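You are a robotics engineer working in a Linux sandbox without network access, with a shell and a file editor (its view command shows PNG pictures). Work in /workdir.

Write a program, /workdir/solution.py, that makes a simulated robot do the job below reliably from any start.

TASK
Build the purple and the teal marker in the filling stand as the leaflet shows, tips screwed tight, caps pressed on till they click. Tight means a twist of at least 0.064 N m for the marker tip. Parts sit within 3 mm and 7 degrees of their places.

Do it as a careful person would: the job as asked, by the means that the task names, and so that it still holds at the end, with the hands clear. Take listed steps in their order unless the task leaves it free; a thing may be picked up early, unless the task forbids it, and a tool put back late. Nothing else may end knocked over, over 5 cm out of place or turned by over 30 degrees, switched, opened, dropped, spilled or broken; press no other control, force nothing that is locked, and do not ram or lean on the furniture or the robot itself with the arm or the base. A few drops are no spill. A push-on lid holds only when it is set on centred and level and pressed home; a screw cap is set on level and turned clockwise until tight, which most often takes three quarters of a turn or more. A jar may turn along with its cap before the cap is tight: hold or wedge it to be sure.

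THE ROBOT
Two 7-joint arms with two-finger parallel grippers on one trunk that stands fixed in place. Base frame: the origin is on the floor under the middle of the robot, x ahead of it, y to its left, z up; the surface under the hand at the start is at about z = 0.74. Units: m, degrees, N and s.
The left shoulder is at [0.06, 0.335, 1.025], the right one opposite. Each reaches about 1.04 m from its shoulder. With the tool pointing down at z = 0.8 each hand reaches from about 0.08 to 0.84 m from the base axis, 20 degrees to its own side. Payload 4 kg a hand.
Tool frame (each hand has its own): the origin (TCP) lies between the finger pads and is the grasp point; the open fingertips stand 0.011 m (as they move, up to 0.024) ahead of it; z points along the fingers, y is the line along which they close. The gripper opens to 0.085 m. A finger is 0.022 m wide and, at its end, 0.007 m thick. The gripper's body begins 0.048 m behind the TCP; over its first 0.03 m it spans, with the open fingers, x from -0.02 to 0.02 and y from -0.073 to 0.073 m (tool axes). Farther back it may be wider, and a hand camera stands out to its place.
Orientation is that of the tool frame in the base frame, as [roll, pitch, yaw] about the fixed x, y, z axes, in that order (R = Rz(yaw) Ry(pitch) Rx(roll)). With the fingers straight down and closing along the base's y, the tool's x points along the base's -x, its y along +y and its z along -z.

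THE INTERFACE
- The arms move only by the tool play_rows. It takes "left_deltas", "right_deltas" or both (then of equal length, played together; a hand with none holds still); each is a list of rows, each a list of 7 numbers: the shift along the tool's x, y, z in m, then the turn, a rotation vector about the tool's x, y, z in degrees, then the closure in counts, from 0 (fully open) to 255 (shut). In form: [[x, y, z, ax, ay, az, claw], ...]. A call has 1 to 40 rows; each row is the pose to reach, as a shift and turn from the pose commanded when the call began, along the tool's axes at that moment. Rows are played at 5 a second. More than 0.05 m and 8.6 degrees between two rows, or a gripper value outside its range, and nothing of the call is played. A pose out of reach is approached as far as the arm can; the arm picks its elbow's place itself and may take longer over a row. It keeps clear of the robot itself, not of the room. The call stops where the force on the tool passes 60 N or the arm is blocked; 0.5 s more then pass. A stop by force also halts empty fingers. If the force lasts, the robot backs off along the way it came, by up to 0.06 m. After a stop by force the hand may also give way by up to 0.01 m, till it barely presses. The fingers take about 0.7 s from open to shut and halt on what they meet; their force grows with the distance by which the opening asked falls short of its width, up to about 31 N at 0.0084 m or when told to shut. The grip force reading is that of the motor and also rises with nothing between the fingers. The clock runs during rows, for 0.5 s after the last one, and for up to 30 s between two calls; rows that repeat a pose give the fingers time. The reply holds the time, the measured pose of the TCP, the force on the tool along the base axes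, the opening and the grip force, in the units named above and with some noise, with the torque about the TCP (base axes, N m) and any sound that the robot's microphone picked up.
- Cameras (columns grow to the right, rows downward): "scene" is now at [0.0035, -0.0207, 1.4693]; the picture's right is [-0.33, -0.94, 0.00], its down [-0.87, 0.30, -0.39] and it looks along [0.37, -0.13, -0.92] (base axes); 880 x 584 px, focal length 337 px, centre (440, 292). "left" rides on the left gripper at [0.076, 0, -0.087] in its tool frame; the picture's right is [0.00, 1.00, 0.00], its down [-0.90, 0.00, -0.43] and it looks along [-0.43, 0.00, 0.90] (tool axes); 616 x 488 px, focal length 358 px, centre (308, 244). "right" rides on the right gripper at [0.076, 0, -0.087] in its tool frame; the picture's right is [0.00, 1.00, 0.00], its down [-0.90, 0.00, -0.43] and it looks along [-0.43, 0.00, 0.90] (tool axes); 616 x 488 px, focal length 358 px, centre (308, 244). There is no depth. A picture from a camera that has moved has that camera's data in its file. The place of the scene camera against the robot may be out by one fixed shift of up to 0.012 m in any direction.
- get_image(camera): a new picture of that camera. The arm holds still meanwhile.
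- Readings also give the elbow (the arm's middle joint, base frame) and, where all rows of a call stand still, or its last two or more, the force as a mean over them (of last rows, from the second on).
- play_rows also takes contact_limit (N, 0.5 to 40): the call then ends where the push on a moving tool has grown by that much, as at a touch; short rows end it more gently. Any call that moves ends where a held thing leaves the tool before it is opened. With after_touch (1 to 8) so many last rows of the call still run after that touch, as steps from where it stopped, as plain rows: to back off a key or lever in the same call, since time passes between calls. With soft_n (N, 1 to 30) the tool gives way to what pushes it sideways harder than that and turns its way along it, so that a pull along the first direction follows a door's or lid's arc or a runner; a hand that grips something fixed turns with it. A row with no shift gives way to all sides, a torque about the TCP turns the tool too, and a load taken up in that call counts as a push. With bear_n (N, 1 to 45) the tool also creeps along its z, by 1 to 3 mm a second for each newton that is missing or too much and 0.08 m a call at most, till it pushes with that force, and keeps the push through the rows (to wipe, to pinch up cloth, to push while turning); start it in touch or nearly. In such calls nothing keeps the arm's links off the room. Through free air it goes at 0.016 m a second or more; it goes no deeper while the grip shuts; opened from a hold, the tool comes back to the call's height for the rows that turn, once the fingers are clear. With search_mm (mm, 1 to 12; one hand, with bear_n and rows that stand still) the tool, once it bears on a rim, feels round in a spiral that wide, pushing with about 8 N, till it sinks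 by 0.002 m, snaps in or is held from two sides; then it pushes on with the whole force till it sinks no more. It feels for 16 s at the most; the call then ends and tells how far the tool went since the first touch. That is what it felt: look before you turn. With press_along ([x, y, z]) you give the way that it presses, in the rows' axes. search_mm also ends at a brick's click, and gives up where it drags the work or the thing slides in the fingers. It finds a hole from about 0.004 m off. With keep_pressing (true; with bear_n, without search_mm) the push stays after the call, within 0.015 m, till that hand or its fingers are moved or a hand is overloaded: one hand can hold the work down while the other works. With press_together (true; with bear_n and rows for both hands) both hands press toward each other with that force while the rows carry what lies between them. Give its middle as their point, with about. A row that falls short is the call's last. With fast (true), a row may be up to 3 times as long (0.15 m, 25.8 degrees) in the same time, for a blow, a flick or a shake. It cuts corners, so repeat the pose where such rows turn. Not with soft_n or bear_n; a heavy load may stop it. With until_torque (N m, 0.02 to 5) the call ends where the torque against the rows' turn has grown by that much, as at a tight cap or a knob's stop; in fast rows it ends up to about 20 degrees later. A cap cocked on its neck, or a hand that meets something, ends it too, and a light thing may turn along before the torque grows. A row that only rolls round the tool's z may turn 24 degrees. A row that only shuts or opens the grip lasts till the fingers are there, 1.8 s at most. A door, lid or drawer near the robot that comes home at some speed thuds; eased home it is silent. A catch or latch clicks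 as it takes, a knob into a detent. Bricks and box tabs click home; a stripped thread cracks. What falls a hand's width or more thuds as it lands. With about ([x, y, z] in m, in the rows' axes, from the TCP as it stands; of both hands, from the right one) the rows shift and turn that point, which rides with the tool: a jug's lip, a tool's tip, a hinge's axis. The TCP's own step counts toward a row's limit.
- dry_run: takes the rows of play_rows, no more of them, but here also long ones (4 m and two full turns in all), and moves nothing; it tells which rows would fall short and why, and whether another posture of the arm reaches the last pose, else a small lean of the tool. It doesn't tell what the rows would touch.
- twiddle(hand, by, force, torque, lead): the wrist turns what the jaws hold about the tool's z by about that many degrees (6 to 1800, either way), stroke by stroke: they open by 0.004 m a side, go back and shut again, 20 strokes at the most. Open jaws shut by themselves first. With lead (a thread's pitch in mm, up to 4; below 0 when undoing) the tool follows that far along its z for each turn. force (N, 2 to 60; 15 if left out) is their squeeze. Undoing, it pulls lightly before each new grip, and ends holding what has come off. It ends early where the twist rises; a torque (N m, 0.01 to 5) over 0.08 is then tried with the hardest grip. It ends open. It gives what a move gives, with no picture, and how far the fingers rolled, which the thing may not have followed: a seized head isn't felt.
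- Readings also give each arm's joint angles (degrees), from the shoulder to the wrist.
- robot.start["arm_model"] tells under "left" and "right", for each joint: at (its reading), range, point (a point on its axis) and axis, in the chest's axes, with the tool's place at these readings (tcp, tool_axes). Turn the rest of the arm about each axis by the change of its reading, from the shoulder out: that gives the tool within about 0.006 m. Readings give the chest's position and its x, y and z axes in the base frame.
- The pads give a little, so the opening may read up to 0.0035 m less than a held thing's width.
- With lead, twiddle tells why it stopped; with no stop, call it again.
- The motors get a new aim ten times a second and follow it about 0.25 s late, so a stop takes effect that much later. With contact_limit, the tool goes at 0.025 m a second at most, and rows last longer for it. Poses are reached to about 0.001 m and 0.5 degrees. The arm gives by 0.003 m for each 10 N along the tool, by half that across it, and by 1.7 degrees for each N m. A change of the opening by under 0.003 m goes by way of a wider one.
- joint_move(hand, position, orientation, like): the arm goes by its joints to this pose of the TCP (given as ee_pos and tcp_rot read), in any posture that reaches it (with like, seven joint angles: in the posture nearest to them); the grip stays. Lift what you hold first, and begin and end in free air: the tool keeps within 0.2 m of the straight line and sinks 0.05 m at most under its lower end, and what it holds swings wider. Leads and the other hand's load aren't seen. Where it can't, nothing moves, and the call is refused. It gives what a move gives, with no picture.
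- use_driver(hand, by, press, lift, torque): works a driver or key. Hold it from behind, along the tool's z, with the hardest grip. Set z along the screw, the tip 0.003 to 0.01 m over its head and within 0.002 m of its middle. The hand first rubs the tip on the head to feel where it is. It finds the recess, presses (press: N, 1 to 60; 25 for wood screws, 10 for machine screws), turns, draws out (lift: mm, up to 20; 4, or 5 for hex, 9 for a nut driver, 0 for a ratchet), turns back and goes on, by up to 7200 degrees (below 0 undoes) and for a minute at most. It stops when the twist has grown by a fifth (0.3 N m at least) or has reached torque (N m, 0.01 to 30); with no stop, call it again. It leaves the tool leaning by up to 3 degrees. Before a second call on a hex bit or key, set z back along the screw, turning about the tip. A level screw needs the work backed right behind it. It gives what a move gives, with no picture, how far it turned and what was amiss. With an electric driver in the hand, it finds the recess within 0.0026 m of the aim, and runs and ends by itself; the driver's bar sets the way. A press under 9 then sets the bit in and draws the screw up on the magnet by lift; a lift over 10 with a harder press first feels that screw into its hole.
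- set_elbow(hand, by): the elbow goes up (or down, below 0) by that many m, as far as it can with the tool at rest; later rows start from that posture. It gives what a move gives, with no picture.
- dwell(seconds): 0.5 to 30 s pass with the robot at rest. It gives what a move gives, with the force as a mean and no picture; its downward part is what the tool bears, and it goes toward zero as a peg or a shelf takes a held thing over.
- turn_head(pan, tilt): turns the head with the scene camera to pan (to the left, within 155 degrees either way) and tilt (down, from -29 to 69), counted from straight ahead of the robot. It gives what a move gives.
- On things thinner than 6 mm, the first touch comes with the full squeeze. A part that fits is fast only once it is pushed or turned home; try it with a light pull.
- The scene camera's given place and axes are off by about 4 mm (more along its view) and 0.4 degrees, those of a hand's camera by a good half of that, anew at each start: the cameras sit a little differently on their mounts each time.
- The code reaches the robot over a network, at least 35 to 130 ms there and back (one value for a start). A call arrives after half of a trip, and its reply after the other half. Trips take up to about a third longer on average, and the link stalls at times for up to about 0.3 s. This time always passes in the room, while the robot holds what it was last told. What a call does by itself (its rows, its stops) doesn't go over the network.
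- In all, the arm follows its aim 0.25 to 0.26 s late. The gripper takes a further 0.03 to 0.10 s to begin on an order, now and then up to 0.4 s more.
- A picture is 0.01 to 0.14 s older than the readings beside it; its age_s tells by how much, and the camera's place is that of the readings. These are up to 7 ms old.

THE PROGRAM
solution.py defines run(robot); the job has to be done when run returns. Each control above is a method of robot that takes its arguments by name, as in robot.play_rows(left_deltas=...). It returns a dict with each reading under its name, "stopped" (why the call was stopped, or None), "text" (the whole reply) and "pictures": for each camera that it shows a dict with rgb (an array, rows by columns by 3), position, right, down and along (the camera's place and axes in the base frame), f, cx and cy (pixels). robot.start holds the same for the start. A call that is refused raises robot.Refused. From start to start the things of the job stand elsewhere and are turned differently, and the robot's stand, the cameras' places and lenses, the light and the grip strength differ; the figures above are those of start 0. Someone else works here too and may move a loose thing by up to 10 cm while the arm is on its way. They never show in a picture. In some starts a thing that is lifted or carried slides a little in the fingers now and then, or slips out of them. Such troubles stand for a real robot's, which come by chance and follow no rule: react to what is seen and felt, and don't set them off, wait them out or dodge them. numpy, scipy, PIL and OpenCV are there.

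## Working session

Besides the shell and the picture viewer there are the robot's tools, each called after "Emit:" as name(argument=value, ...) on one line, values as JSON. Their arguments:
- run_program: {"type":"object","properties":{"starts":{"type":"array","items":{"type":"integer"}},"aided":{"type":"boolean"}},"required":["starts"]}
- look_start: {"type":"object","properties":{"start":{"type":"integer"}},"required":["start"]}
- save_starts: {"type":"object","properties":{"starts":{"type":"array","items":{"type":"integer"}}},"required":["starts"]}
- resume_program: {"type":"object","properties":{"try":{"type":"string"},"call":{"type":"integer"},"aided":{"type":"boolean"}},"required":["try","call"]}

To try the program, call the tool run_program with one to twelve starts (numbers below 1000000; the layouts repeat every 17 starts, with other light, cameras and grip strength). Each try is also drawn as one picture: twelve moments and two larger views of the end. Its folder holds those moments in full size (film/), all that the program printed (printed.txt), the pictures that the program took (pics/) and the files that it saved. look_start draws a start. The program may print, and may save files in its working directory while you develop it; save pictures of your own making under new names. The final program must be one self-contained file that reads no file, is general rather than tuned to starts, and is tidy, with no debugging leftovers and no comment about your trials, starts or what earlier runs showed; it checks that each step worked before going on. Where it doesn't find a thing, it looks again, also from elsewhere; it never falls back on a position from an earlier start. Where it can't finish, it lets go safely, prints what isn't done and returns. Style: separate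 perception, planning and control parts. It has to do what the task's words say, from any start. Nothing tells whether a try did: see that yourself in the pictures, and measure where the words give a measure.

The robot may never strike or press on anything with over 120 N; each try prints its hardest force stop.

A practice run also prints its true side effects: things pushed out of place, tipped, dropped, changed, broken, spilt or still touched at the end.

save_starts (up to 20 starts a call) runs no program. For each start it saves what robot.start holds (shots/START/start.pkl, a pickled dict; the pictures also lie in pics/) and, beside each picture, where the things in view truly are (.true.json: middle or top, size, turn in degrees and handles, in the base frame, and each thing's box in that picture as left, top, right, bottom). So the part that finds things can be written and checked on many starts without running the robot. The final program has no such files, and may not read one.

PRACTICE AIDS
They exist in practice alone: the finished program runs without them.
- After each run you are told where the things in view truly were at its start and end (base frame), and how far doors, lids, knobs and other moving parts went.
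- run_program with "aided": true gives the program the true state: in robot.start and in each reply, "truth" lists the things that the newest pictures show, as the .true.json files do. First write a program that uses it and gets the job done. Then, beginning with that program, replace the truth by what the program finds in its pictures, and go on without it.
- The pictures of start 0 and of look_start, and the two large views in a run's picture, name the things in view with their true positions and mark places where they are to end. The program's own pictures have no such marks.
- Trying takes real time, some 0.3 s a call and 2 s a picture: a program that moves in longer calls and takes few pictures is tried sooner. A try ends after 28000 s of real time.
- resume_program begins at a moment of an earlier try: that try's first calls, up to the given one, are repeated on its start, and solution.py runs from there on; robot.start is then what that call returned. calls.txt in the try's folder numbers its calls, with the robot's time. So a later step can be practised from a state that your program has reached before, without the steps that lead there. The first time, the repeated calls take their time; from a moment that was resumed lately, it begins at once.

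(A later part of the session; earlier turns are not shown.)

View /workdir/work/a.png

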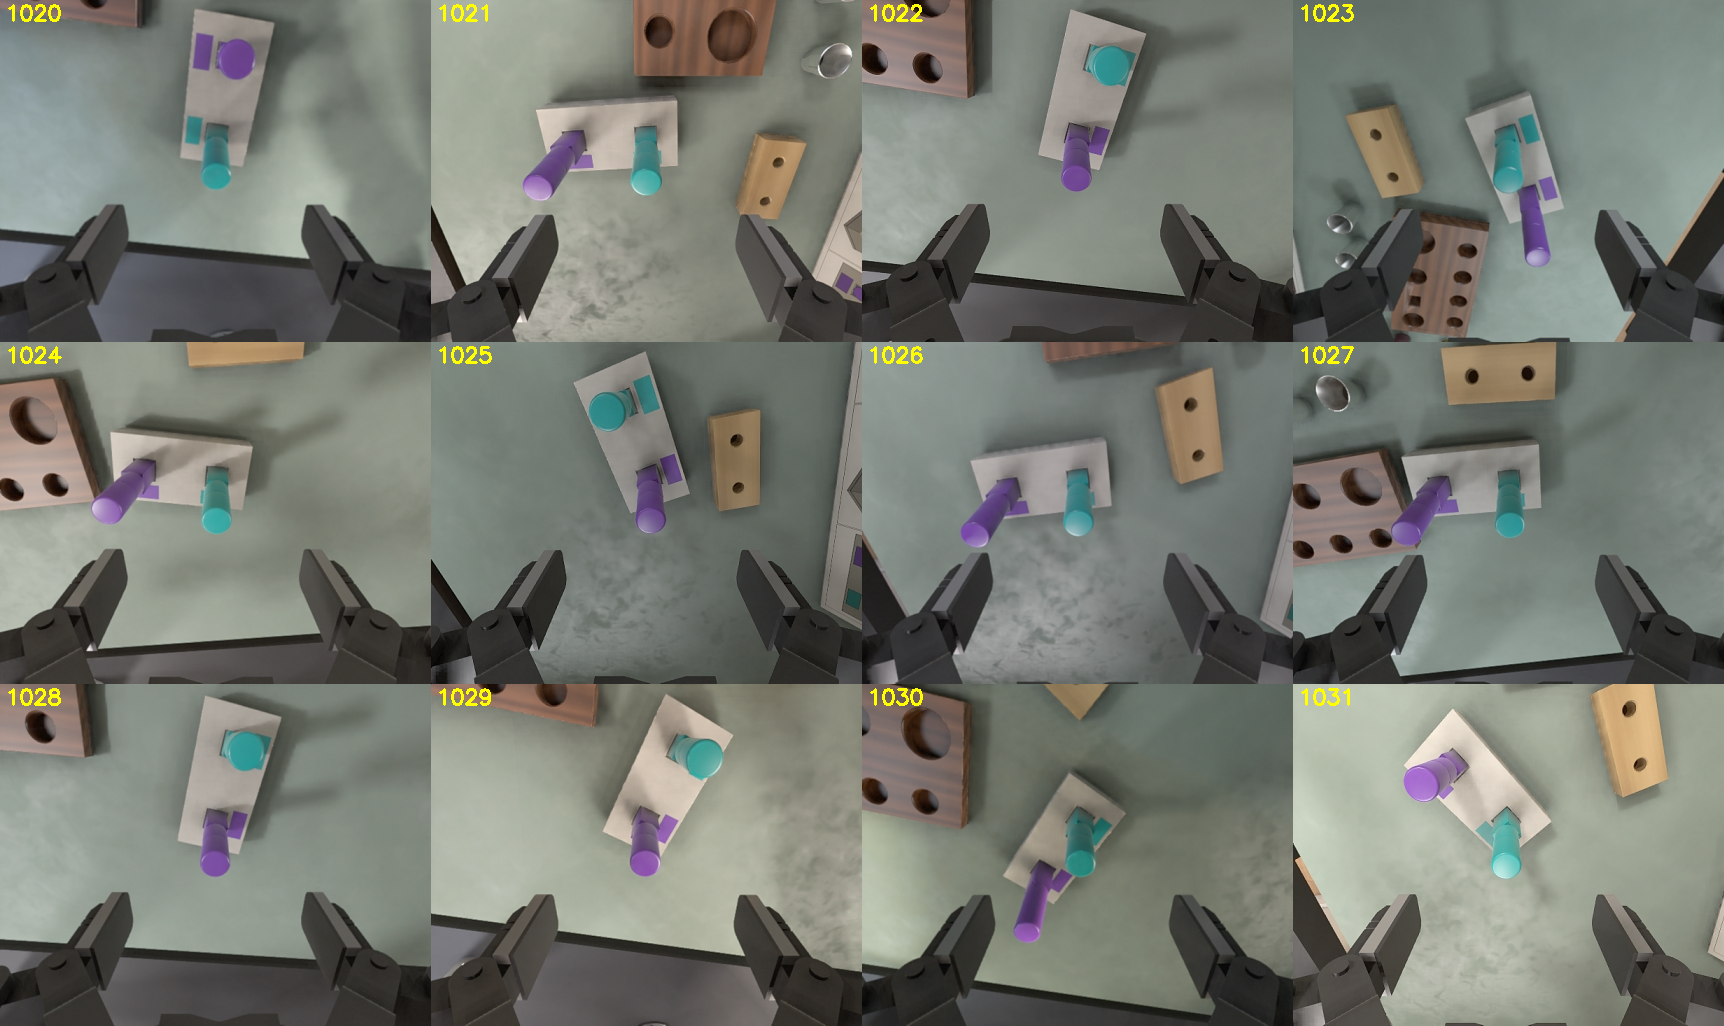

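View /workdir/runs/038_start1027/film.png

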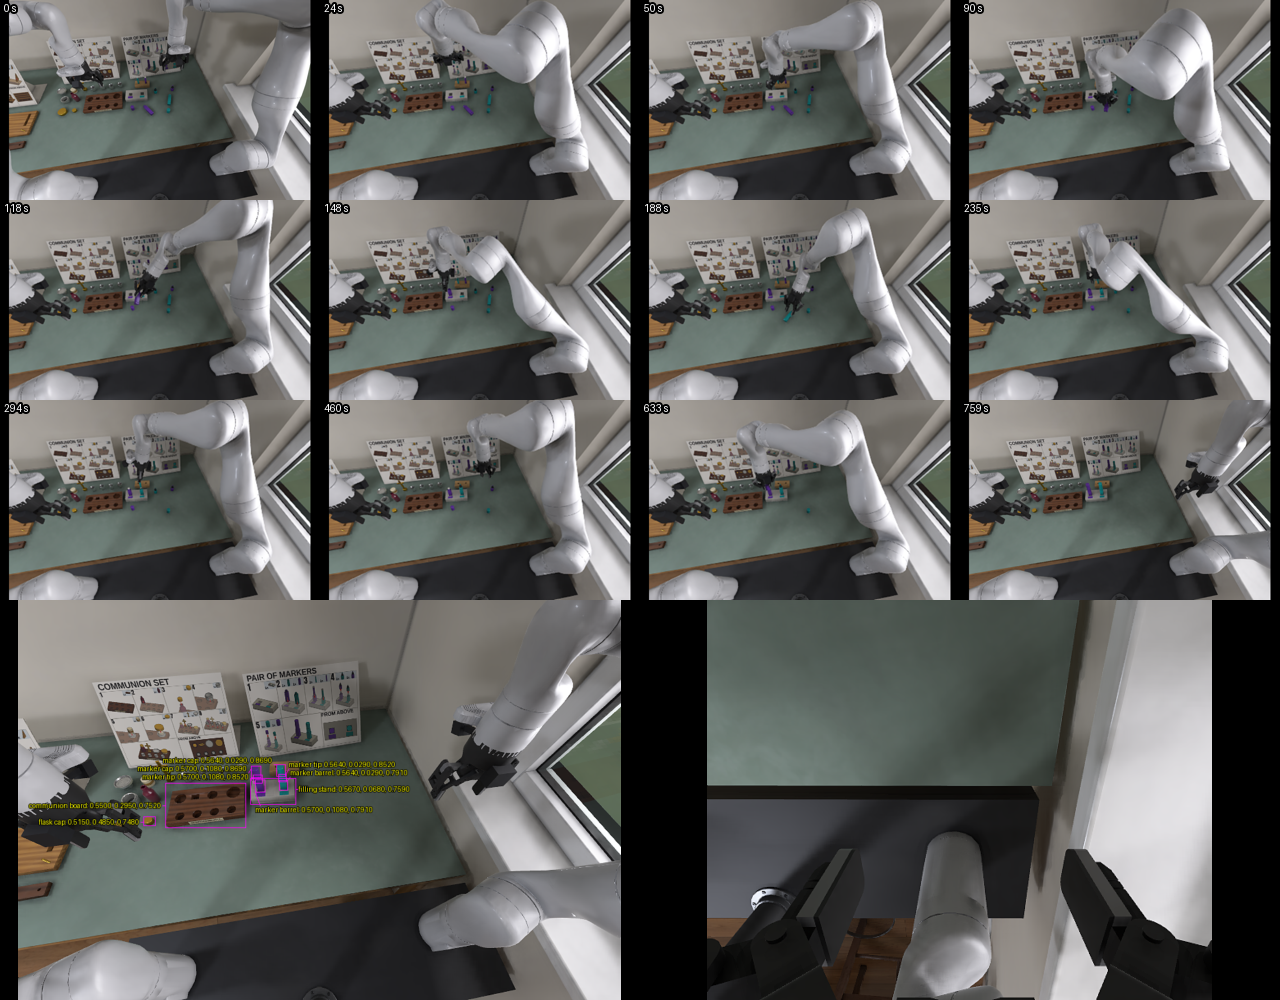

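Emit:
run_program(starts=[1032,1033,1034,1035,1036,1037,1038,1039,1040,1041,1042,1043])

```text
start 1032: the program ran to its end; ended at 716 s after 349 calls; force stops 0; side effects: none; picture: runs/039_start1032/film.png
truly, at the start (base frame, m): filling stand middle [0.506, 0.093, 0.759], turned 4.0 degrees; marker barrel middle [0.468, 0.004, 0.751], turned -62.0 degrees; ink cartridge middle [0.645, -0.003, 0.79], turned -80.0 degrees; marker barrel middle [0.696, -0.082, 0.751], turned -90.0 degrees; ink cartridge middle [0.635, 0.052, 0.79], turned -80.0 degrees; marker tip middle [0.62, -0.18, 0.767], turned 45.0 degrees; marker cap middle [0.706, 0.036, 0.756], turned 35.0 degrees; marker tip middle [0.732, 0.087, 0.767], turned -71.0 degrees; marker cap middle [0.672, -0.176, 0.756], turned 21.0 degrees; communion board middle [0.6, 0.295, 0.752], turned -90.0 degrees; communion cup middle [0.725, 0.25, 0.759], turned -90.0 degrees; communion cup middle [0.73, 0.185, 0.759], turned -90.0 degrees; cartridge block middle [0.64, 0.025, 0.754], turned -80.0 degrees; communion cup middle [0.73, 0.315, 0.759], turned -90.0 degrees; communion cup middle [0.725, 0.38, 0.759], turned -90.0 degrees; flask cap middle [0.565, 0.485, 0.748], turned 90.0 degrees
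truly, at the end (base frame, m): filling stand middle [0.506, 0.093, 0.759], turned 3.0 degrees; marker barrel middle [0.466, 0.09, 0.791], turned 2.0 degrees; ink cartridge middle [0.465, 0.09, 0.804], turned -104.0 degrees; marker barrel middle [0.546, 0.095, 0.791], turned 3.0 degrees; ink cartridge middle [0.545, 0.095, 0.804], turned -119.0 degrees; marker tip middle [0.466, 0.09, 0.852], turned 32.0 degrees; marker cap middle [0.466, 0.09, 0.869], turned 24.0 degrees; marker tip middle [0.546, 0.095, 0.852], turned -143.0 degrees; marker cap middle [0.546, 0.095, 0.869], turned 53.0 degrees; communion board middle [0.6, 0.295, 0.752], turned -90.0 degrees; flask cap middle [0.565, 0.485, 0.748], turned 90.0 degrees
Both markers are built.

start 1033: the program ran to its end; ended at 753 s after 372 calls; force stops 0; side effects: none; picture: runs/039_start1033/film.png
truly, at the start (base frame, m): filling stand middle [0.633, -0.271, 0.759], turned 139.0 degrees; marker barrel middle [0.676, -0.009, 0.751], turned -99.0 degrees; ink cartridge middle [0.652, 0.068, 0.79], turned -91.0 degrees; marker barrel middle [0.614, -0.157, 0.751], turned -97.0 degrees; ink cartridge middle [0.652, 0.124, 0.79], turned -91.0 degrees; marker tip middle [0.546, 0.044, 0.767], turned 95.0 degrees; marker cap middle [0.546, -0.019, 0.756], turned 3.0 degrees; marker tip middle [0.64, -0.076, 0.767], turned -60.0 degrees; marker cap middle [0.587, 0.013, 0.756], turned 98.0 degrees; cartridge block middle [0.652, 0.096, 0.754], turned -91.0 degrees; communion board middle [0.6, 0.295, 0.752], turned -90.0 degrees; communion cup middle [0.73, 0.185, 0.759], turned -90.0 degrees; communion cup middle [0.725, 0.25, 0.759], turned -90.0 degrees; communion cup middle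 [0.73, 0.315, 0.759], turned -90.0 degrees
truly, at the end (base frame, m): filling stand middle [0.633, -0.271, 0.759], turned 139.0 degrees; marker barrel middle [0.664, -0.297, 0.791], turned 138.0 degrees; ink cartridge middle [0.663, -0.297, 0.804], turned -167.0 degrees; marker barrel middle [0.603, -0.244, 0.791], turned -133.0 degrees; ink cartridge middle [0.603, -0.244, 0.804], turned 92.0 degrees; marker tip middle [0.664, -0.297, 0.852], turned 113.0 degrees; marker cap middle [0.664, -0.297, 0.869], turned -38.0 degrees; marker tip middle [0.603, -0.244, 0.852], turned -42.0 degrees; marker cap middle [0.603, -0.244, 0.869], turned 117.0 degrees; flask cap middle [0.565, 0.485, 0.748], turned 90.0 degrees; communion board middle [0.6, 0.295, 0.752], turned -90.0 degrees
Both markers are built.

start 1034: the program ran to its end; ended at 750 s after 354 calls; force stops 0; side effects: none; picture: runs/039_start1034/film.png
truly, at the start (base frame, m): filling stand middle [0.487, 0.048, 0.759], turned -24.0 degrees; marker barrel middle [0.496, -0.075, 0.751], turned -63.0 degrees; ink cartridge middle [0.682, 0.05, 0.79], turned -94.0 degrees; marker barrel middle [0.464, -0.136, 0.751], turned -83.0 degrees; ink cartridge middle [0.685, 0.106, 0.79], turned -94.0 degrees; marker tip middle [0.693, -0.096, 0.767], turned -179.0 degrees; marker cap middle [0.608, 0.012, 0.756], turned 176.0 degrees; marker tip middle [0.616, 0.098, 0.767], turned 25.0 degrees; marker cap middle [0.631, -0.214, 0.756], turned 148.0 degrees; communion board middle [0.55, 0.295, 0.752], turned -90.0 degrees; communion cup middle [0.675, 0.25, 0.759], turned -90.0 degrees; communion cup middle [0.68, 0.185, 0.759], turned -90.0 degrees; communion cup middle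 [0.68, 0.315, 0.759], turned -90.0 degrees
truly, at the end (base frame, m): filling stand middle [0.487, 0.048, 0.759], turned -25.0 degrees; marker barrel middle [0.451, 0.065, 0.791], turned -116.0 degrees; ink cartridge middle [0.451, 0.064, 0.804], turned -157.0 degrees; marker barrel middle [0.524, 0.032, 0.791], turned -115.0 degrees; ink cartridge middle [0.524, 0.032, 0.804], turned 168.0 degrees; marker tip middle [0.451, 0.065, 0.852], turned 170.0 degrees; marker cap middle [0.451, 0.065, 0.869], turned 47.0 degrees; marker tip middle [0.524, 0.032, 0.852], turned -15.0 degrees; marker cap middle [0.524, 0.032, 0.869], turned 153.0 degrees; communion board middle [0.55, 0.295, 0.752], turned -90.0 degrees; flask cap middle [0.515, 0.485, 0.748], turned 90.0 degrees
Both markers are built.

start 1035: the program ran to its end; ended at 826 s after 404 calls; force stops 0; side effects: none; picture: runs/039_start1035/film.png
truly, at the start (base frame, m): filling stand middle [0.435, 0.052, 0.759], turned -91.0 degrees; marker barrel middle [0.512, -0.082, 0.751], turned -95.0 degrees; ink cartridge middle [0.6, 0.032, 0.79], turned -99.0 degrees; marker barrel middle [0.632, -0.06, 0.751], turned -81.0 degrees; ink cartridge middle [0.609, 0.087, 0.79], turned -99.0 degrees; marker tip middle [0.642, -0.145, 0.767], turned -174.0 degrees; marker cap middle [0.63, -0.189, 0.756], turned 23.0 degrees; marker tip middle [0.508, -0.14, 0.767], turned -148.0 degrees; marker cap middle [0.55, -0.198, 0.756], turned -81.0 degrees; cartridge block middle [0.605, 0.06, 0.754], turned -99.0 degrees; communion board middle [0.55, 0.295, 0.752], turned -90.0 degrees; communion cup middle [0.68, 0.185, 0.759], turned -90.0 degrees; communion cup middle [0.675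, 0.25, 0.759], turned -90.0 degrees; communion cup middle [0.68, 0.315, 0.759], turned -90.0 degrees; communion cup middle [0.675, 0.38, 0.759], turned -90.0 degrees
truly, at the end (base frame, m): filling stand middle [0.436, 0.052, 0.759], turned -93.0 degrees; marker barrel middle [0.438, 0.093, 0.791], turned 176.0 degrees; marker barrel middle [0.434, 0.013, 0.791], turned -94.0 degrees; marker tip middle [0.438, 0.093, 0.852], turned -178.0 degrees; marker cap middle [0.438, 0.093, 0.869], turned -9.0 degrees; marker tip middle [0.434, 0.013, 0.852], turned 148.0 degrees; marker cap middle [0.434, 0.013, 0.869], turned -159.0 degrees; communion board middle [0.55, 0.295, 0.752], turned -90.0 degrees; flask cap middle [0.515, 0.485, 0.748], turned 90.0 degrees
Both markers are built.

start 1036: the program ran to its end; ended at 783 s after 387 calls; force stops 0; side effects: none; picture: runs/039_start1036/film.png
truly, at the start (base frame, m): filling stand middle [0.527, 0.06, 0.759], turned -177.0 degrees; marker barrel middle [0.507, -0.071, 0.751], turned -96.0 degrees; ink cartridge middle [0.673, -0.06, 0.79], turned -97.0 degrees; marker barrel middle [0.401, -0.044, 0.751], turned -109.0 degrees; ink cartridge middle [0.68, -0.005, 0.79], turned -97.0 degrees; marker tip middle [0.667, -0.163, 0.767], turned -92.0 degrees; marker cap middle [0.557, 0.133, 0.756], turned -91.0 degrees; marker tip middle [0.617, -0.052, 0.767], turned 91.0 degrees; marker cap middle [0.722, -0.146, 0.756], turned 91.0 degrees; communion board middle [0.55, 0.295, 0.752], turned -90.0 degrees; communion cup middle [0.68, 0.185, 0.759], turned -90.0 degrees; communion cup middle [0.675, 0.25, 0.759], turned -90.0 degrees; cartridge block middle [0.677, -0.032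, 0.754], turned -97.0 degrees; communion cup middle [0.68, 0.315, 0.759], turned -90.0 degrees; communion cup middle [0.675, 0.38, 0.759], turned -90.0 degrees
truly, at the end (base frame, m): filling stand middle [0.526, 0.059, 0.759], turned -177.0 degrees; marker barrel middle [0.566, 0.061, 0.791], turned 1.0 degrees; marker barrel middle [0.486, 0.057, 0.791], turned -178.0 degrees; marker tip middle [0.566, 0.061, 0.852], turned -48.0 degrees; marker cap middle [0.566, 0.061, 0.869], turned -133.0 degrees; marker tip middle [0.486, 0.057, 0.852], turned 108.0 degrees; marker cap middle [0.486, 0.057, 0.869], turned 123.0 degrees; communion board middle [0.55, 0.295, 0.752], turned -90.0 degrees; flask cap middle [0.515, 0.485, 0.748], turned 90.0 degrees
Both markers are built.

start 1037: the program ran to its end; ended at 721 s after 368 calls; force stops 0; side effects: none; picture: runs/039_start1037/film.png
truly, at the start (base frame, m): filling stand middle [0.428, 0.077, 0.759], turned 178.0 degrees; marker barrel middle [0.472, -0.018, 0.751], turned -82.0 degrees; ink cartridge middle [0.66, -0.006, 0.79], turned -69.0 degrees; marker barrel middle [0.54, -0.123, 0.751], turned -102.0 degrees; ink cartridge middle [0.64, 0.047, 0.79], turned -69.0 degrees; marker tip middle [0.696, -0.085, 0.767], turned -105.0 degrees; marker cap middle [0.619, -0.081, 0.756], turned -79.0 degrees; marker tip middle [0.731, 0.064, 0.767], turned 117.0 degrees; marker cap middle [0.641, -0.256, 0.756], turned 163.0 degrees; communion board middle [0.55, 0.295, 0.752], turned -90.0 degrees; communion cup middle [0.675, 0.25, 0.759], turned -90.0 degrees; communion cup middle [0.68, 0.185, 0.759], turned -90.0 degrees; communion cup middle [0.68, 0.315, 0.759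], turned -90.0 degrees; communion cup middle [0.675, 0.38, 0.759], turned -90.0 degrees; cartridge block middle [0.65, 0.021, 0.754], turned -69.0 degrees; juice flask middle [0.605, 0.485, 0.779], turned -90.0 degrees
truly, at the end (base frame, m): filling stand middle [0.428, 0.077, 0.759], turned 178.0 degrees; marker barrel middle [0.468, 0.076, 0.791], turned -4.0 degrees; marker barrel middle [0.388, 0.079, 0.791], turned 177.0 degrees; marker tip middle [0.468, 0.076, 0.852], turned -139.0 degrees; marker cap middle [0.468, 0.076, 0.869], turned -21.0 degrees; marker tip middle [0.388, 0.079, 0.852], turned 25.0 degrees; marker cap middle [0.388, 0.079, 0.869], turned 116.0 degrees; communion board middle [0.55, 0.295, 0.752], turned -90.0 degrees; flask cap middle [0.515, 0.485, 0.748], turned 90.0 degrees
Both markers are built.

start 1038: the program ran to its end; ended at 668 s after 325 calls; force stops 0; side effects: none; picture: runs/039_start1038/film.png
truly, at the start (base frame, m): filling stand middle [0.456, 0.106, 0.759], turned 5.0 degrees; marker barrel middle [0.52, -0.045, 0.751], turned -107.0 degrees; ink cartridge middle [0.652, 0.016, 0.79], turned -94.0 degrees; marker barrel middle [0.558, -0.171, 0.751], turned -127.0 degrees; ink cartridge middle [0.656, 0.072, 0.79], turned -94.0 degrees; marker tip middle [0.509, 0.013, 0.767], turned 67.0 degrees; marker cap middle [0.692, -0.092, 0.756], turned 74.0 degrees; marker tip middle [0.379, -0.078, 0.767], turned 112.0 degrees; marker cap middle [0.738, -0.049, 0.756], turned 130.0 degrees; communion board middle [0.55, 0.295, 0.752], turned -90.0 degrees; communion cup middle [0.68, 0.185, 0.759], turned -90.0 degrees; cartridge block middle [0.654, 0.044, 0.754], turned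 -94.0 degrees; communion cup middle [0.675, 0.25, 0.759], turned -90.0 degrees; communion cup middle [0.68, 0.315, 0.759], turned -90.0 degrees; communion cup middle [0.675, 0.38, 0.759], turned -90.0 degrees
truly, at the end (base frame, m): filling stand middle [0.455, 0.106, 0.759], turned 6.0 degrees; marker barrel middle [0.415, 0.102, 0.791], turned 4.0 degrees; ink cartridge middle [0.415, 0.102, 0.804], turned -119.0 degrees; marker barrel middle [0.495, 0.11, 0.791], turned 4.0 degrees; ink cartridge middle [0.495, 0.11, 0.804], turned -162.0 degrees; marker tip middle [0.415, 0.102, 0.852], turned 71.0 degrees; marker cap middle [0.415, 0.102, 0.869], turned 80.0 degrees; marker tip middle [0.495, 0.11, 0.852], turned 71.0 degrees; marker cap middle [0.495, 0.11, 0.869], turned 133.0 degrees; communion board middle [0.55, 0.295, 0.752], turned -90.0 degrees; flask cap middle [0.515, 0.485, 0.748], turned 90.0 degrees
Both markers are built.

start 1039: the program ran to its end; ended at 730 s after 356 calls; force stops 0; side effects: none; picture: runs/039_start1039/film.png
truly, at the start (base frame, m): filling stand middle [0.504, 0.04, 0.759], turned -6.0 degrees; marker barrel middle [0.526, -0.044, 0.751], turned -81.0 degrees; ink cartridge middle [0.681, 0.059, 0.79], turned -88.0 degrees; marker barrel middle [0.459, -0.121, 0.751], turned -82.0 degrees; ink cartridge middle [0.679, 0.115, 0.79], turned -88.0 degrees; marker tip middle [0.656, -0.111, 0.767], turned -176.0 degrees; marker cap middle [0.639, -0.239, 0.756], turned -171.0 degrees; marker tip middle [0.571, -0.143, 0.767], turned -4.0 degrees; marker cap middle [0.647, -0.042, 0.756], turned -36.0 degrees; communion board middle [0.55, 0.295, 0.752], turned -90.0 degrees;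 communion cup middle [0.68, 0.185, 0.759], turned -90.0 degrees; communion cup middle [0.675, 0.25, 0.759], turned -90.0 degrees; cartridge block middle [0.68, 0.087, 0.754], turned -88.0 degrees; communion cup middle [0.68, 0.315, 0.759], turned -90.0 degrees; communion cup middle [0.675, 0.38, 0.759], turned -90.0 degrees; brass cross middle [0.69, 0.445, 0.792], turned -90.0 degrees
truly, at the end (base frame, m): filling stand middle [0.504, 0.04, 0.759], turned -6.0 degrees; marker barrel middle [0.464, 0.044, 0.791], turned -7.0 degrees; ink cartridge middle [0.464, 0.044, 0.804], turned -163.0 degrees; marker barrel middle [0.544, 0.036, 0.791], turned -7.0 degrees; ink cartridge middle [0.544, 0.035, 0.804], turned -58.0 degrees; marker tip middle [0.464, 0.044, 0.852], turned -167.0 degrees; marker cap middle [0.464, 0.044, 0.869], turned -131.0 degrees; marker tip middle [0.544, 0.036, 0.852], turned 3.0 degrees; marker cap middle [0.544, 0.036, 0.869], turned -73.0 degrees; communion board middle [0.55, 0.295, 0.752], turned -90.0 degrees; flask cap middle [0.515, 0.485, 0.748], turned 90.0 degrees
Both markers are built.

start 1040: the program ran to its end; ended at 772 s after 374 calls; force stops 0; side effects: none; picture: runs/039_start1040/film.png
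truly, at the start (base frame, m): filling stand middle [0.516, 0.061, 0.759], turned -58.0 degrees; marker barrel middle [0.635, -0.074, 0.751], turned -83.0 degrees; ink cartridge middle [0.686, 0.054, 0.79], turned -69.0 degrees; marker barrel middle [0.61, -0.158, 0.751], turned -123.0 degrees; ink cartridge middle [0.666, 0.106, 0.79], turned -69.0 degrees; marker tip middle [0.449, -0.095, 0.767], turned -88.0 degrees; marker cap middle [0.765, -0.093, 0.756], turned 100.0 degrees; marker tip middle [0.56, -0.067, 0.767], turned 158.0 degrees; marker cap middle [0.659, -0.251, 0.756], turned 55.0 degrees; communion board middle [0.6, 0.295, 0.752], turned -90.0 degrees; cartridge block middle [0.676, 0.08, 0.754], turned -69.0 degrees; communion cup middle [0.73, 0.185, 0.759], turned -90.0 degrees; communion cup middle [0.725, 0.25, 0.759], turned -90.0 degrees; communion cup middle [0.73, 0.315, 0.759], turned -90.0 degrees; communion cup middle [0.725, 0.38, 0.759], turned -90.0 degrees; flask cap middle [0.565, 0.485, 0.748], turned 90.0 degrees
truly, at the end (base frame, m): filling stand middle [0.513, 0.06, 0.759], turned -56.0 degrees; marker barrel middle [0.49, 0.093, 0.791], turned -57.0 degrees; marker barrel middle [0.535, 0.027, 0.791], turned 33.0 degrees; marker tip middle [0.49, 0.093, 0.852], turned -71.0 degrees; marker cap middle [0.49, 0.093, 0.869], turned 45.0 degrees; marker tip middle [0.535, 0.027, 0.852], turned 145.0 degrees; marker cap middle [0.535, 0.027, 0.869], turned 90.0 degrees; flask cap middle [0.565, 0.485, 0.748], turned 90.0 degrees; communion board middle [0.6, 0.295, 0.752], turned -90.0 degrees
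Both markers are built.

start 1041: the program ran to its end; ended at 774 s after 374 calls; force stops 0; side effects: none; picture: runs/039_start1041/film.png
truly, at the start (base frame, m): filling stand middle [0.51, 0.057, 0.759], turned -102.0 degrees; marker barrel middle [0.467, -0.067, 0.751], turned -92.0 degrees; ink cartridge middle [0.634, -0.051, 0.79], turned -93.0 degrees; marker barrel middle [0.557, -0.12, 0.751], turned -109.0 degrees; ink cartridge middle [0.637, 0.005, 0.79], turned -93.0 degrees; marker tip middle [0.674, -0.218, 0.767], turned -133.0 degrees; marker cap middle [0.365, -0.103, 0.756], turned -14.0 degrees; marker tip middle [0.547, -0.18, 0.767], turned 73.0 degrees; marker cap middle [0.714, -0.06, 0.756], turned 129.0 degrees; cartridge block middle [0.635, -0.023, 0.754], turned -93.0 degrees; communion board middle [0.55, 0.295, 0.752], turned -90.0 degrees; communion cup middle [0.68, 0.185, 0.759], turned -90.0 degrees; communion cup middle [0.675, 0.25, 0.759], turned -90.0 degrees; communion cup middle [0.68, 0.315, 0.759], turned -90.0 degrees
truly, at the end (base frame, m): filling stand middle [0.508, 0.055, 0.759], turned -103.0 degrees; marker barrel middle [0.517, 0.094, 0.791], turned -104.0 degrees; marker barrel middle [0.5, 0.016, 0.791], turned -14.0 degrees; ink cartridge middle [0.499, 0.016, 0.804], turned 13.0 degrees; marker tip middle [0.517, 0.094, 0.852], turned 3.0 degrees; marker cap middle [0.517, 0.094, 0.869], turned 123.0 degrees; marker tip middle [0.5, 0.016, 0.852], turned -151.0 degrees; marker cap middle [0.5, 0.016, 0.869], turned -154.0 degrees; communion board middle [0.55, 0.295, 0.752], turned -90.0 degrees; flask cap middle [0.515, 0.485, 0.748], turned 90.0 degrees
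purple barrel: it is not where it was
Both markers are built.

start 1042: the program ran to its end; ended at 771 s after 364 calls; force stops 0; side effects: none; picture: runs/039_start1042/film.png
truly, at the start (base frame, m): filling stand middle [0.53, 0.051, 0.759], turned 102.0 degrees; marker barrel middle [0.532, -0.06, 0.751], turned -94.0 degrees; ink cartridge middle [0.637, -0.025, 0.79], turned -89.0 degrees; marker barrel middle [0.637, -0.146, 0.751], turned -83.0 degrees; ink cartridge middle [0.636, 0.031, 0.79], turned -89.0 degrees; marker tip middle [0.678, 0.136, 0.767], turned -54.0 degrees; marker cap middle [0.709, -0.007, 0.756], turned 38.0 degrees; marker tip middle [0.503, -0.123, 0.767], turned -35.0 degrees; marker cap middle [0.496, -0.176, 0.756], turned 10.0 degrees; communion board middle [0.55, 0.295, 0.752], turned -90.0 degrees; communion cup middle [0.68, 0.185, 0.759], turned -90.0 degrees; communion cup middle [0.675, 0.25, 0.759], turned -90.0 degrees; communion cup middle [0.68, 0.315, 0.759], turned -90.0 degrees; cartridge block middle [0.636, 0.003, 0.754], turned -89.0 degrees; communion cup middle [0.675, 0.38, 0.759], turned -90.0 degrees; brass cross middle [0.69, 0.445, 0.792], turned -90.0 degrees
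truly, at the end (base frame, m): filling stand middle [0.53, 0.051, 0.759], turned 102.0 degrees; marker barrel middle [0.538, 0.012, 0.791], turned 11.0 degrees; ink cartridge middle [0.538, 0.012, 0.804], turned -103.0 degrees; marker barrel middle [0.522, 0.09, 0.791], turned 11.0 degrees; ink cartridge middle [0.522, 0.09, 0.804], turned -121.0 degrees; marker tip middle [0.538, 0.012, 0.852], turned -58.0 degrees; marker cap middle [0.538, 0.012, 0.869], turned -40.0 degrees; marker tip middle [0.522, 0.09, 0.852], turned -25.0 degrees; marker cap middle [0.522, 0.09, 0.869], turned 7.0 degrees; communion board middle [0.55, 0.295, 0.752], turned -90.0 degrees; flask cap middle [0.515, 0.485, 0.748], turned 90.0 degrees
Both markers are built.

start 1043: the program ran to its end; ended at 721 s after 353 calls; force stops 0; side effects: none; picture: runs/039_start1043/film.png
truly, at the start (base frame, m): filling stand middle [0.511, 0.05, 0.759], turned 1.0 degrees; marker barrel middle [0.586, -0.081, 0.751], turned -95.0 degrees; ink cartridge middle [0.688, 0.059, 0.79], turned -79.0 degrees; marker barrel middle [0.552, -0.028, 0.751], turned -90.0 degrees; ink cartridge middle [0.678, 0.114, 0.79], turned -79.0 degrees; marker tip middle [0.69, -0.031, 0.767], turned -174.0 degrees; marker cap middle [0.561, -0.125, 0.756], turned -9.0 degrees; marker tip middle [0.784, -0.04, 0.767], turned 2.0 degrees; marker cap middle [0.637, -0.186, 0.756], turned -40.0 degrees; communion board middle [0.6, 0.295, 0.752], turned -90.0 degrees; communion cup middle [0.725, 0.25, 0.759], turned -90.0 degrees; communion cup middle [0.73, 0.185, 0.759], turned -90.0 degrees; cartridge block middle [0.683, 0.086, 0.754], turned -79.0 degrees; communion cup middle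 [0.73, 0.315, 0.759], turned -90.0 degrees; flask cap middle [0.565, 0.485, 0.748], turned 90.0 degrees; communion cup middle [0.725, 0.38, 0.759], turned -90.0 degrees
truly, at the end (base frame, m): filling stand middle [0.511, 0.05, 0.759], turned 0.0 degrees; marker barrel middle [0.471, 0.05, 0.791], turned -2.0 degrees; marker barrel middle [0.551, 0.05, 0.791], turned -2.0 degrees; ink cartridge middle [0.551, 0.05, 0.804], turned -62.0 degrees; marker tip middle [0.471, 0.05, 0.852], turned 168.0 degrees; marker cap middle [0.471, 0.05, 0.869], turned -114.0 degrees; marker tip middle [0.551, 0.05, 0.852], turned -31.0 degrees; marker cap middle [0.551, 0.05, 0.869], turned -44.0 degrees; communion board middle [0.6, 0.295, 0.752], turned -90.0 degrees; flask cap middle [0.565, 0.485, 0.748], turned 90.0 degrees
Both markers are built.
```

```bash
cd /workdir; md5sum solution.py runs/038_start1020/solution.py runs/039_start1043/solution.py; grep -H -v "Both markers" runs/03[89]_*/printed.txt; grep -c "joint_move" runs/03[89]_*/calls.txt | grep -v ":0"; python - <<'EOF'
import cv2,glob,numpy as np
T=[]
for s in range(1032,1044):
    f=sorted(glob.glob(f'runs/039_start{s}/pics/*.png'))[-1]; im=cv2.imread(f); im=(255*(im/255)**0.7).astype(np.uint8)
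    im=cv2.resize(im,None,fx=0.7,fy=0.7,interpolation=cv2.INTER_AREA); cv2.putText(im,str(s),(5,20),0,0.7,(0,255,255),2); T.append(im)
cv2.imwrite('work/a.png',np.vstack([np.hstack(T[i:i+4]) for i in range(0,12,4)]))
EOF
```

```text
e53f20a283a5a9247ce44bbdab0e7dd4  solution.py
e53f20a283a5a9247ce44bbdab0e7dd4  runs/038_start1020/solution.py
e53f20a283a5a9247ce44bbdab0e7dd4  runs/039_start1043/solution.py
runs/038_start1022/printed.txt:purple barrel: it slipped out of the fingers
runs/038_start1027/printed.txt:teal cap: it slipped out of the fingers
runs/038_start1028/printed.txt:purple barrel: it is not where it was
runs/038_start1028/printed.txt:purple barrel: something has been moved
runs/038_start1030/printed.txt:purple barrel: something has been moved
runs/039_start1041/printed.txt:purple barrel: it is not where it was
```

View /workdir/work/a.png

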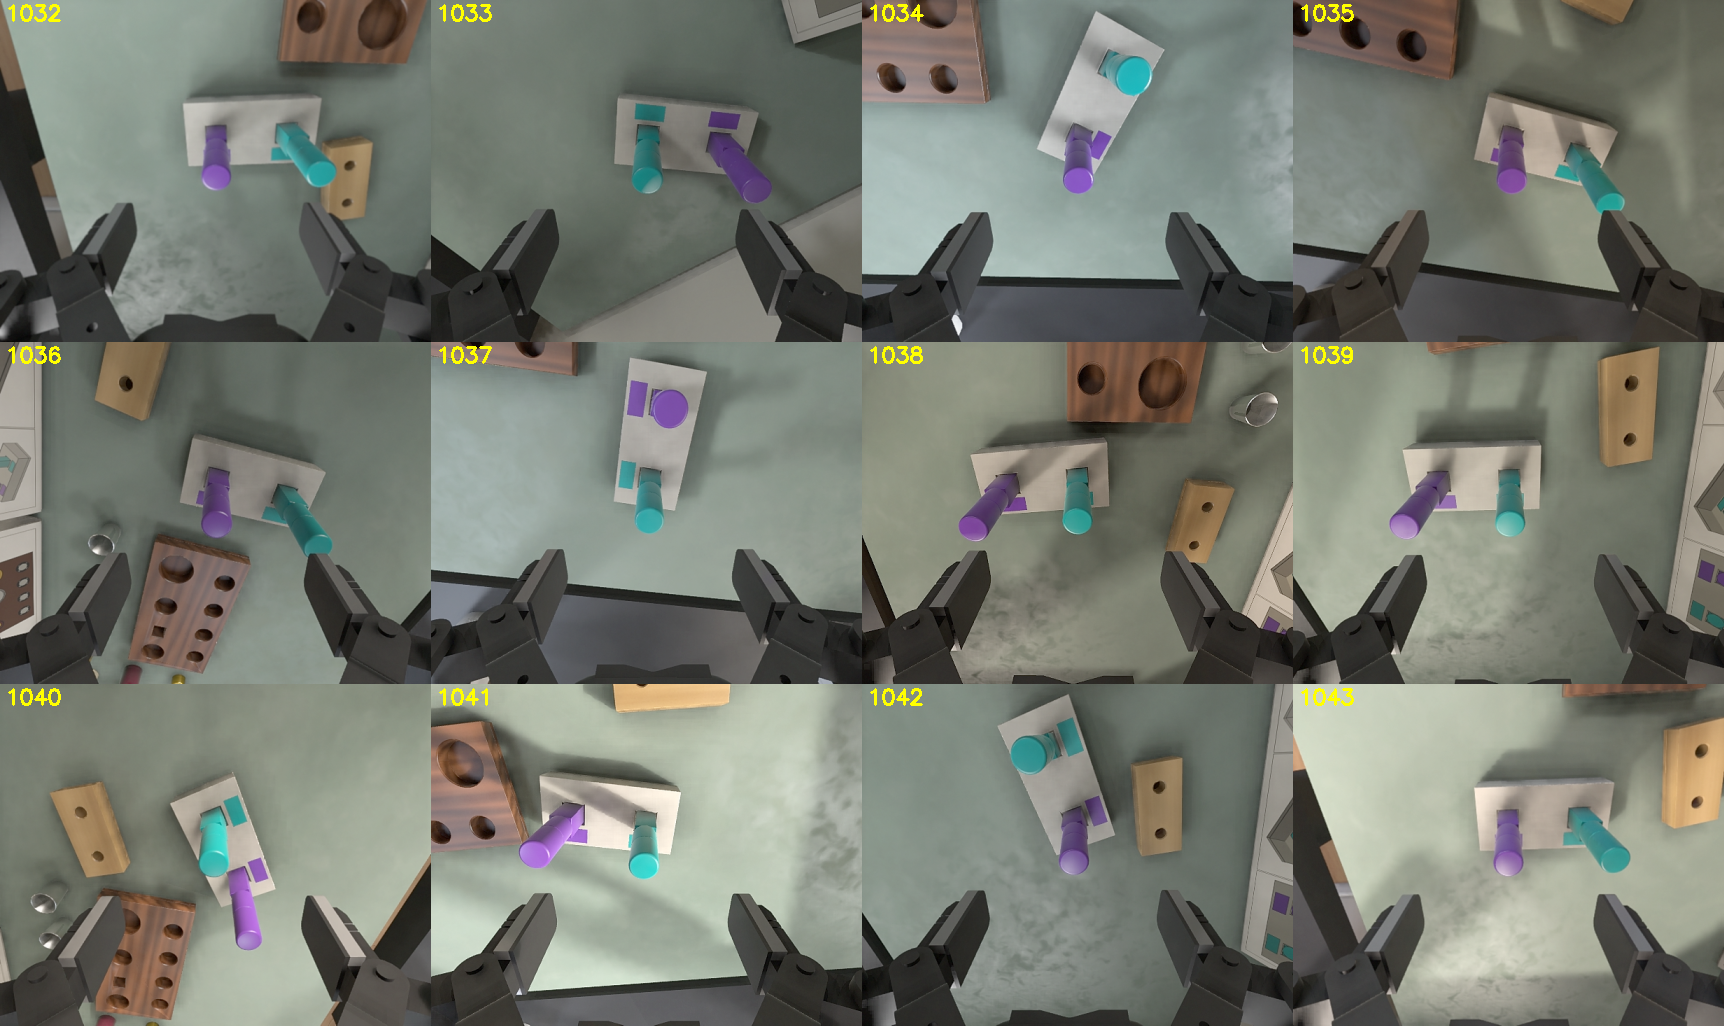

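```bash
cd /workdir && md5sum solution.py && wc -l solution.py && python3 -m py_compile solution.py && echo compiled && grep -nE "open\(|truth|pickle|imwrite|np\.load|np\.save|\.save\(" solution.py; ls -d */ | head -50; find . -name 'solution*.py' -path '*03[89]*' -exec md5sum {} \; | head
```

```text
e53f20a283a5a9247ce44bbdab0e7dd4  solution.py
2377 solution.py
compiled
__pycache__/
dev/
pics/
runs/
shots/
src/
start0/
work/
e53f20a283a5a9247ce44bbdab0e7dd4  ./runs/039_start1035/solution.py
e53f20a283a5a9247ce44bbdab0e7dd4  ./runs/038_start1021/solution.py
e53f20a283a5a9247ce44bbdab0e7dd4  ./runs/038_start1025/solution.py
e53f20a283a5a9247ce44bbdab0e7dd4  ./runs/038_start1031/solution.py
e53f20a283a5a9247ce44bbdab0e7dd4  ./runs/039_start1037/solution.py
e53f20a283a5a9247ce44bbdab0e7dd4  ./runs/038_start1023/solution.py
e53f20a283a5a9247ce44bbdab0e7dd4  ./runs/038_start1026/solution.py
e53f20a283a5a9247ce44bbdab0e7dd4  ./runs/038_start1020/solution.py
e53f20a283a5a9247ce44bbdab0e7dd4  ./runs/038_start1028/solution.py
e53f20a283a5a9247ce44bbdab0e7dd4  ./runs/039_start1038/solution.pyfind: ‘md5sum’ terminated by signal 13
find: ‘md5sum’ terminated by signal 13
find: ‘md5sum’ terminated by signal 13
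find: ‘md5sum’ terminated by signal 13
find: ‘md5sum’ terminated by signal 13
find: ‘md5sum’ terminated by signal 13
find: ‘md5sum’ terminated by signal 13
find: ‘md5sum’ terminated by signal 13
find: ‘md5sum’ terminated by signal 13
find: ‘md5sum’ terminated by signal 13
find: ‘md5sum’ terminated by signal 13
find: ‘md5sum’ terminated by signal 13
find: ‘md5sum’ terminated by signal 13
find: ‘md5sum’ terminated by signal 13
```

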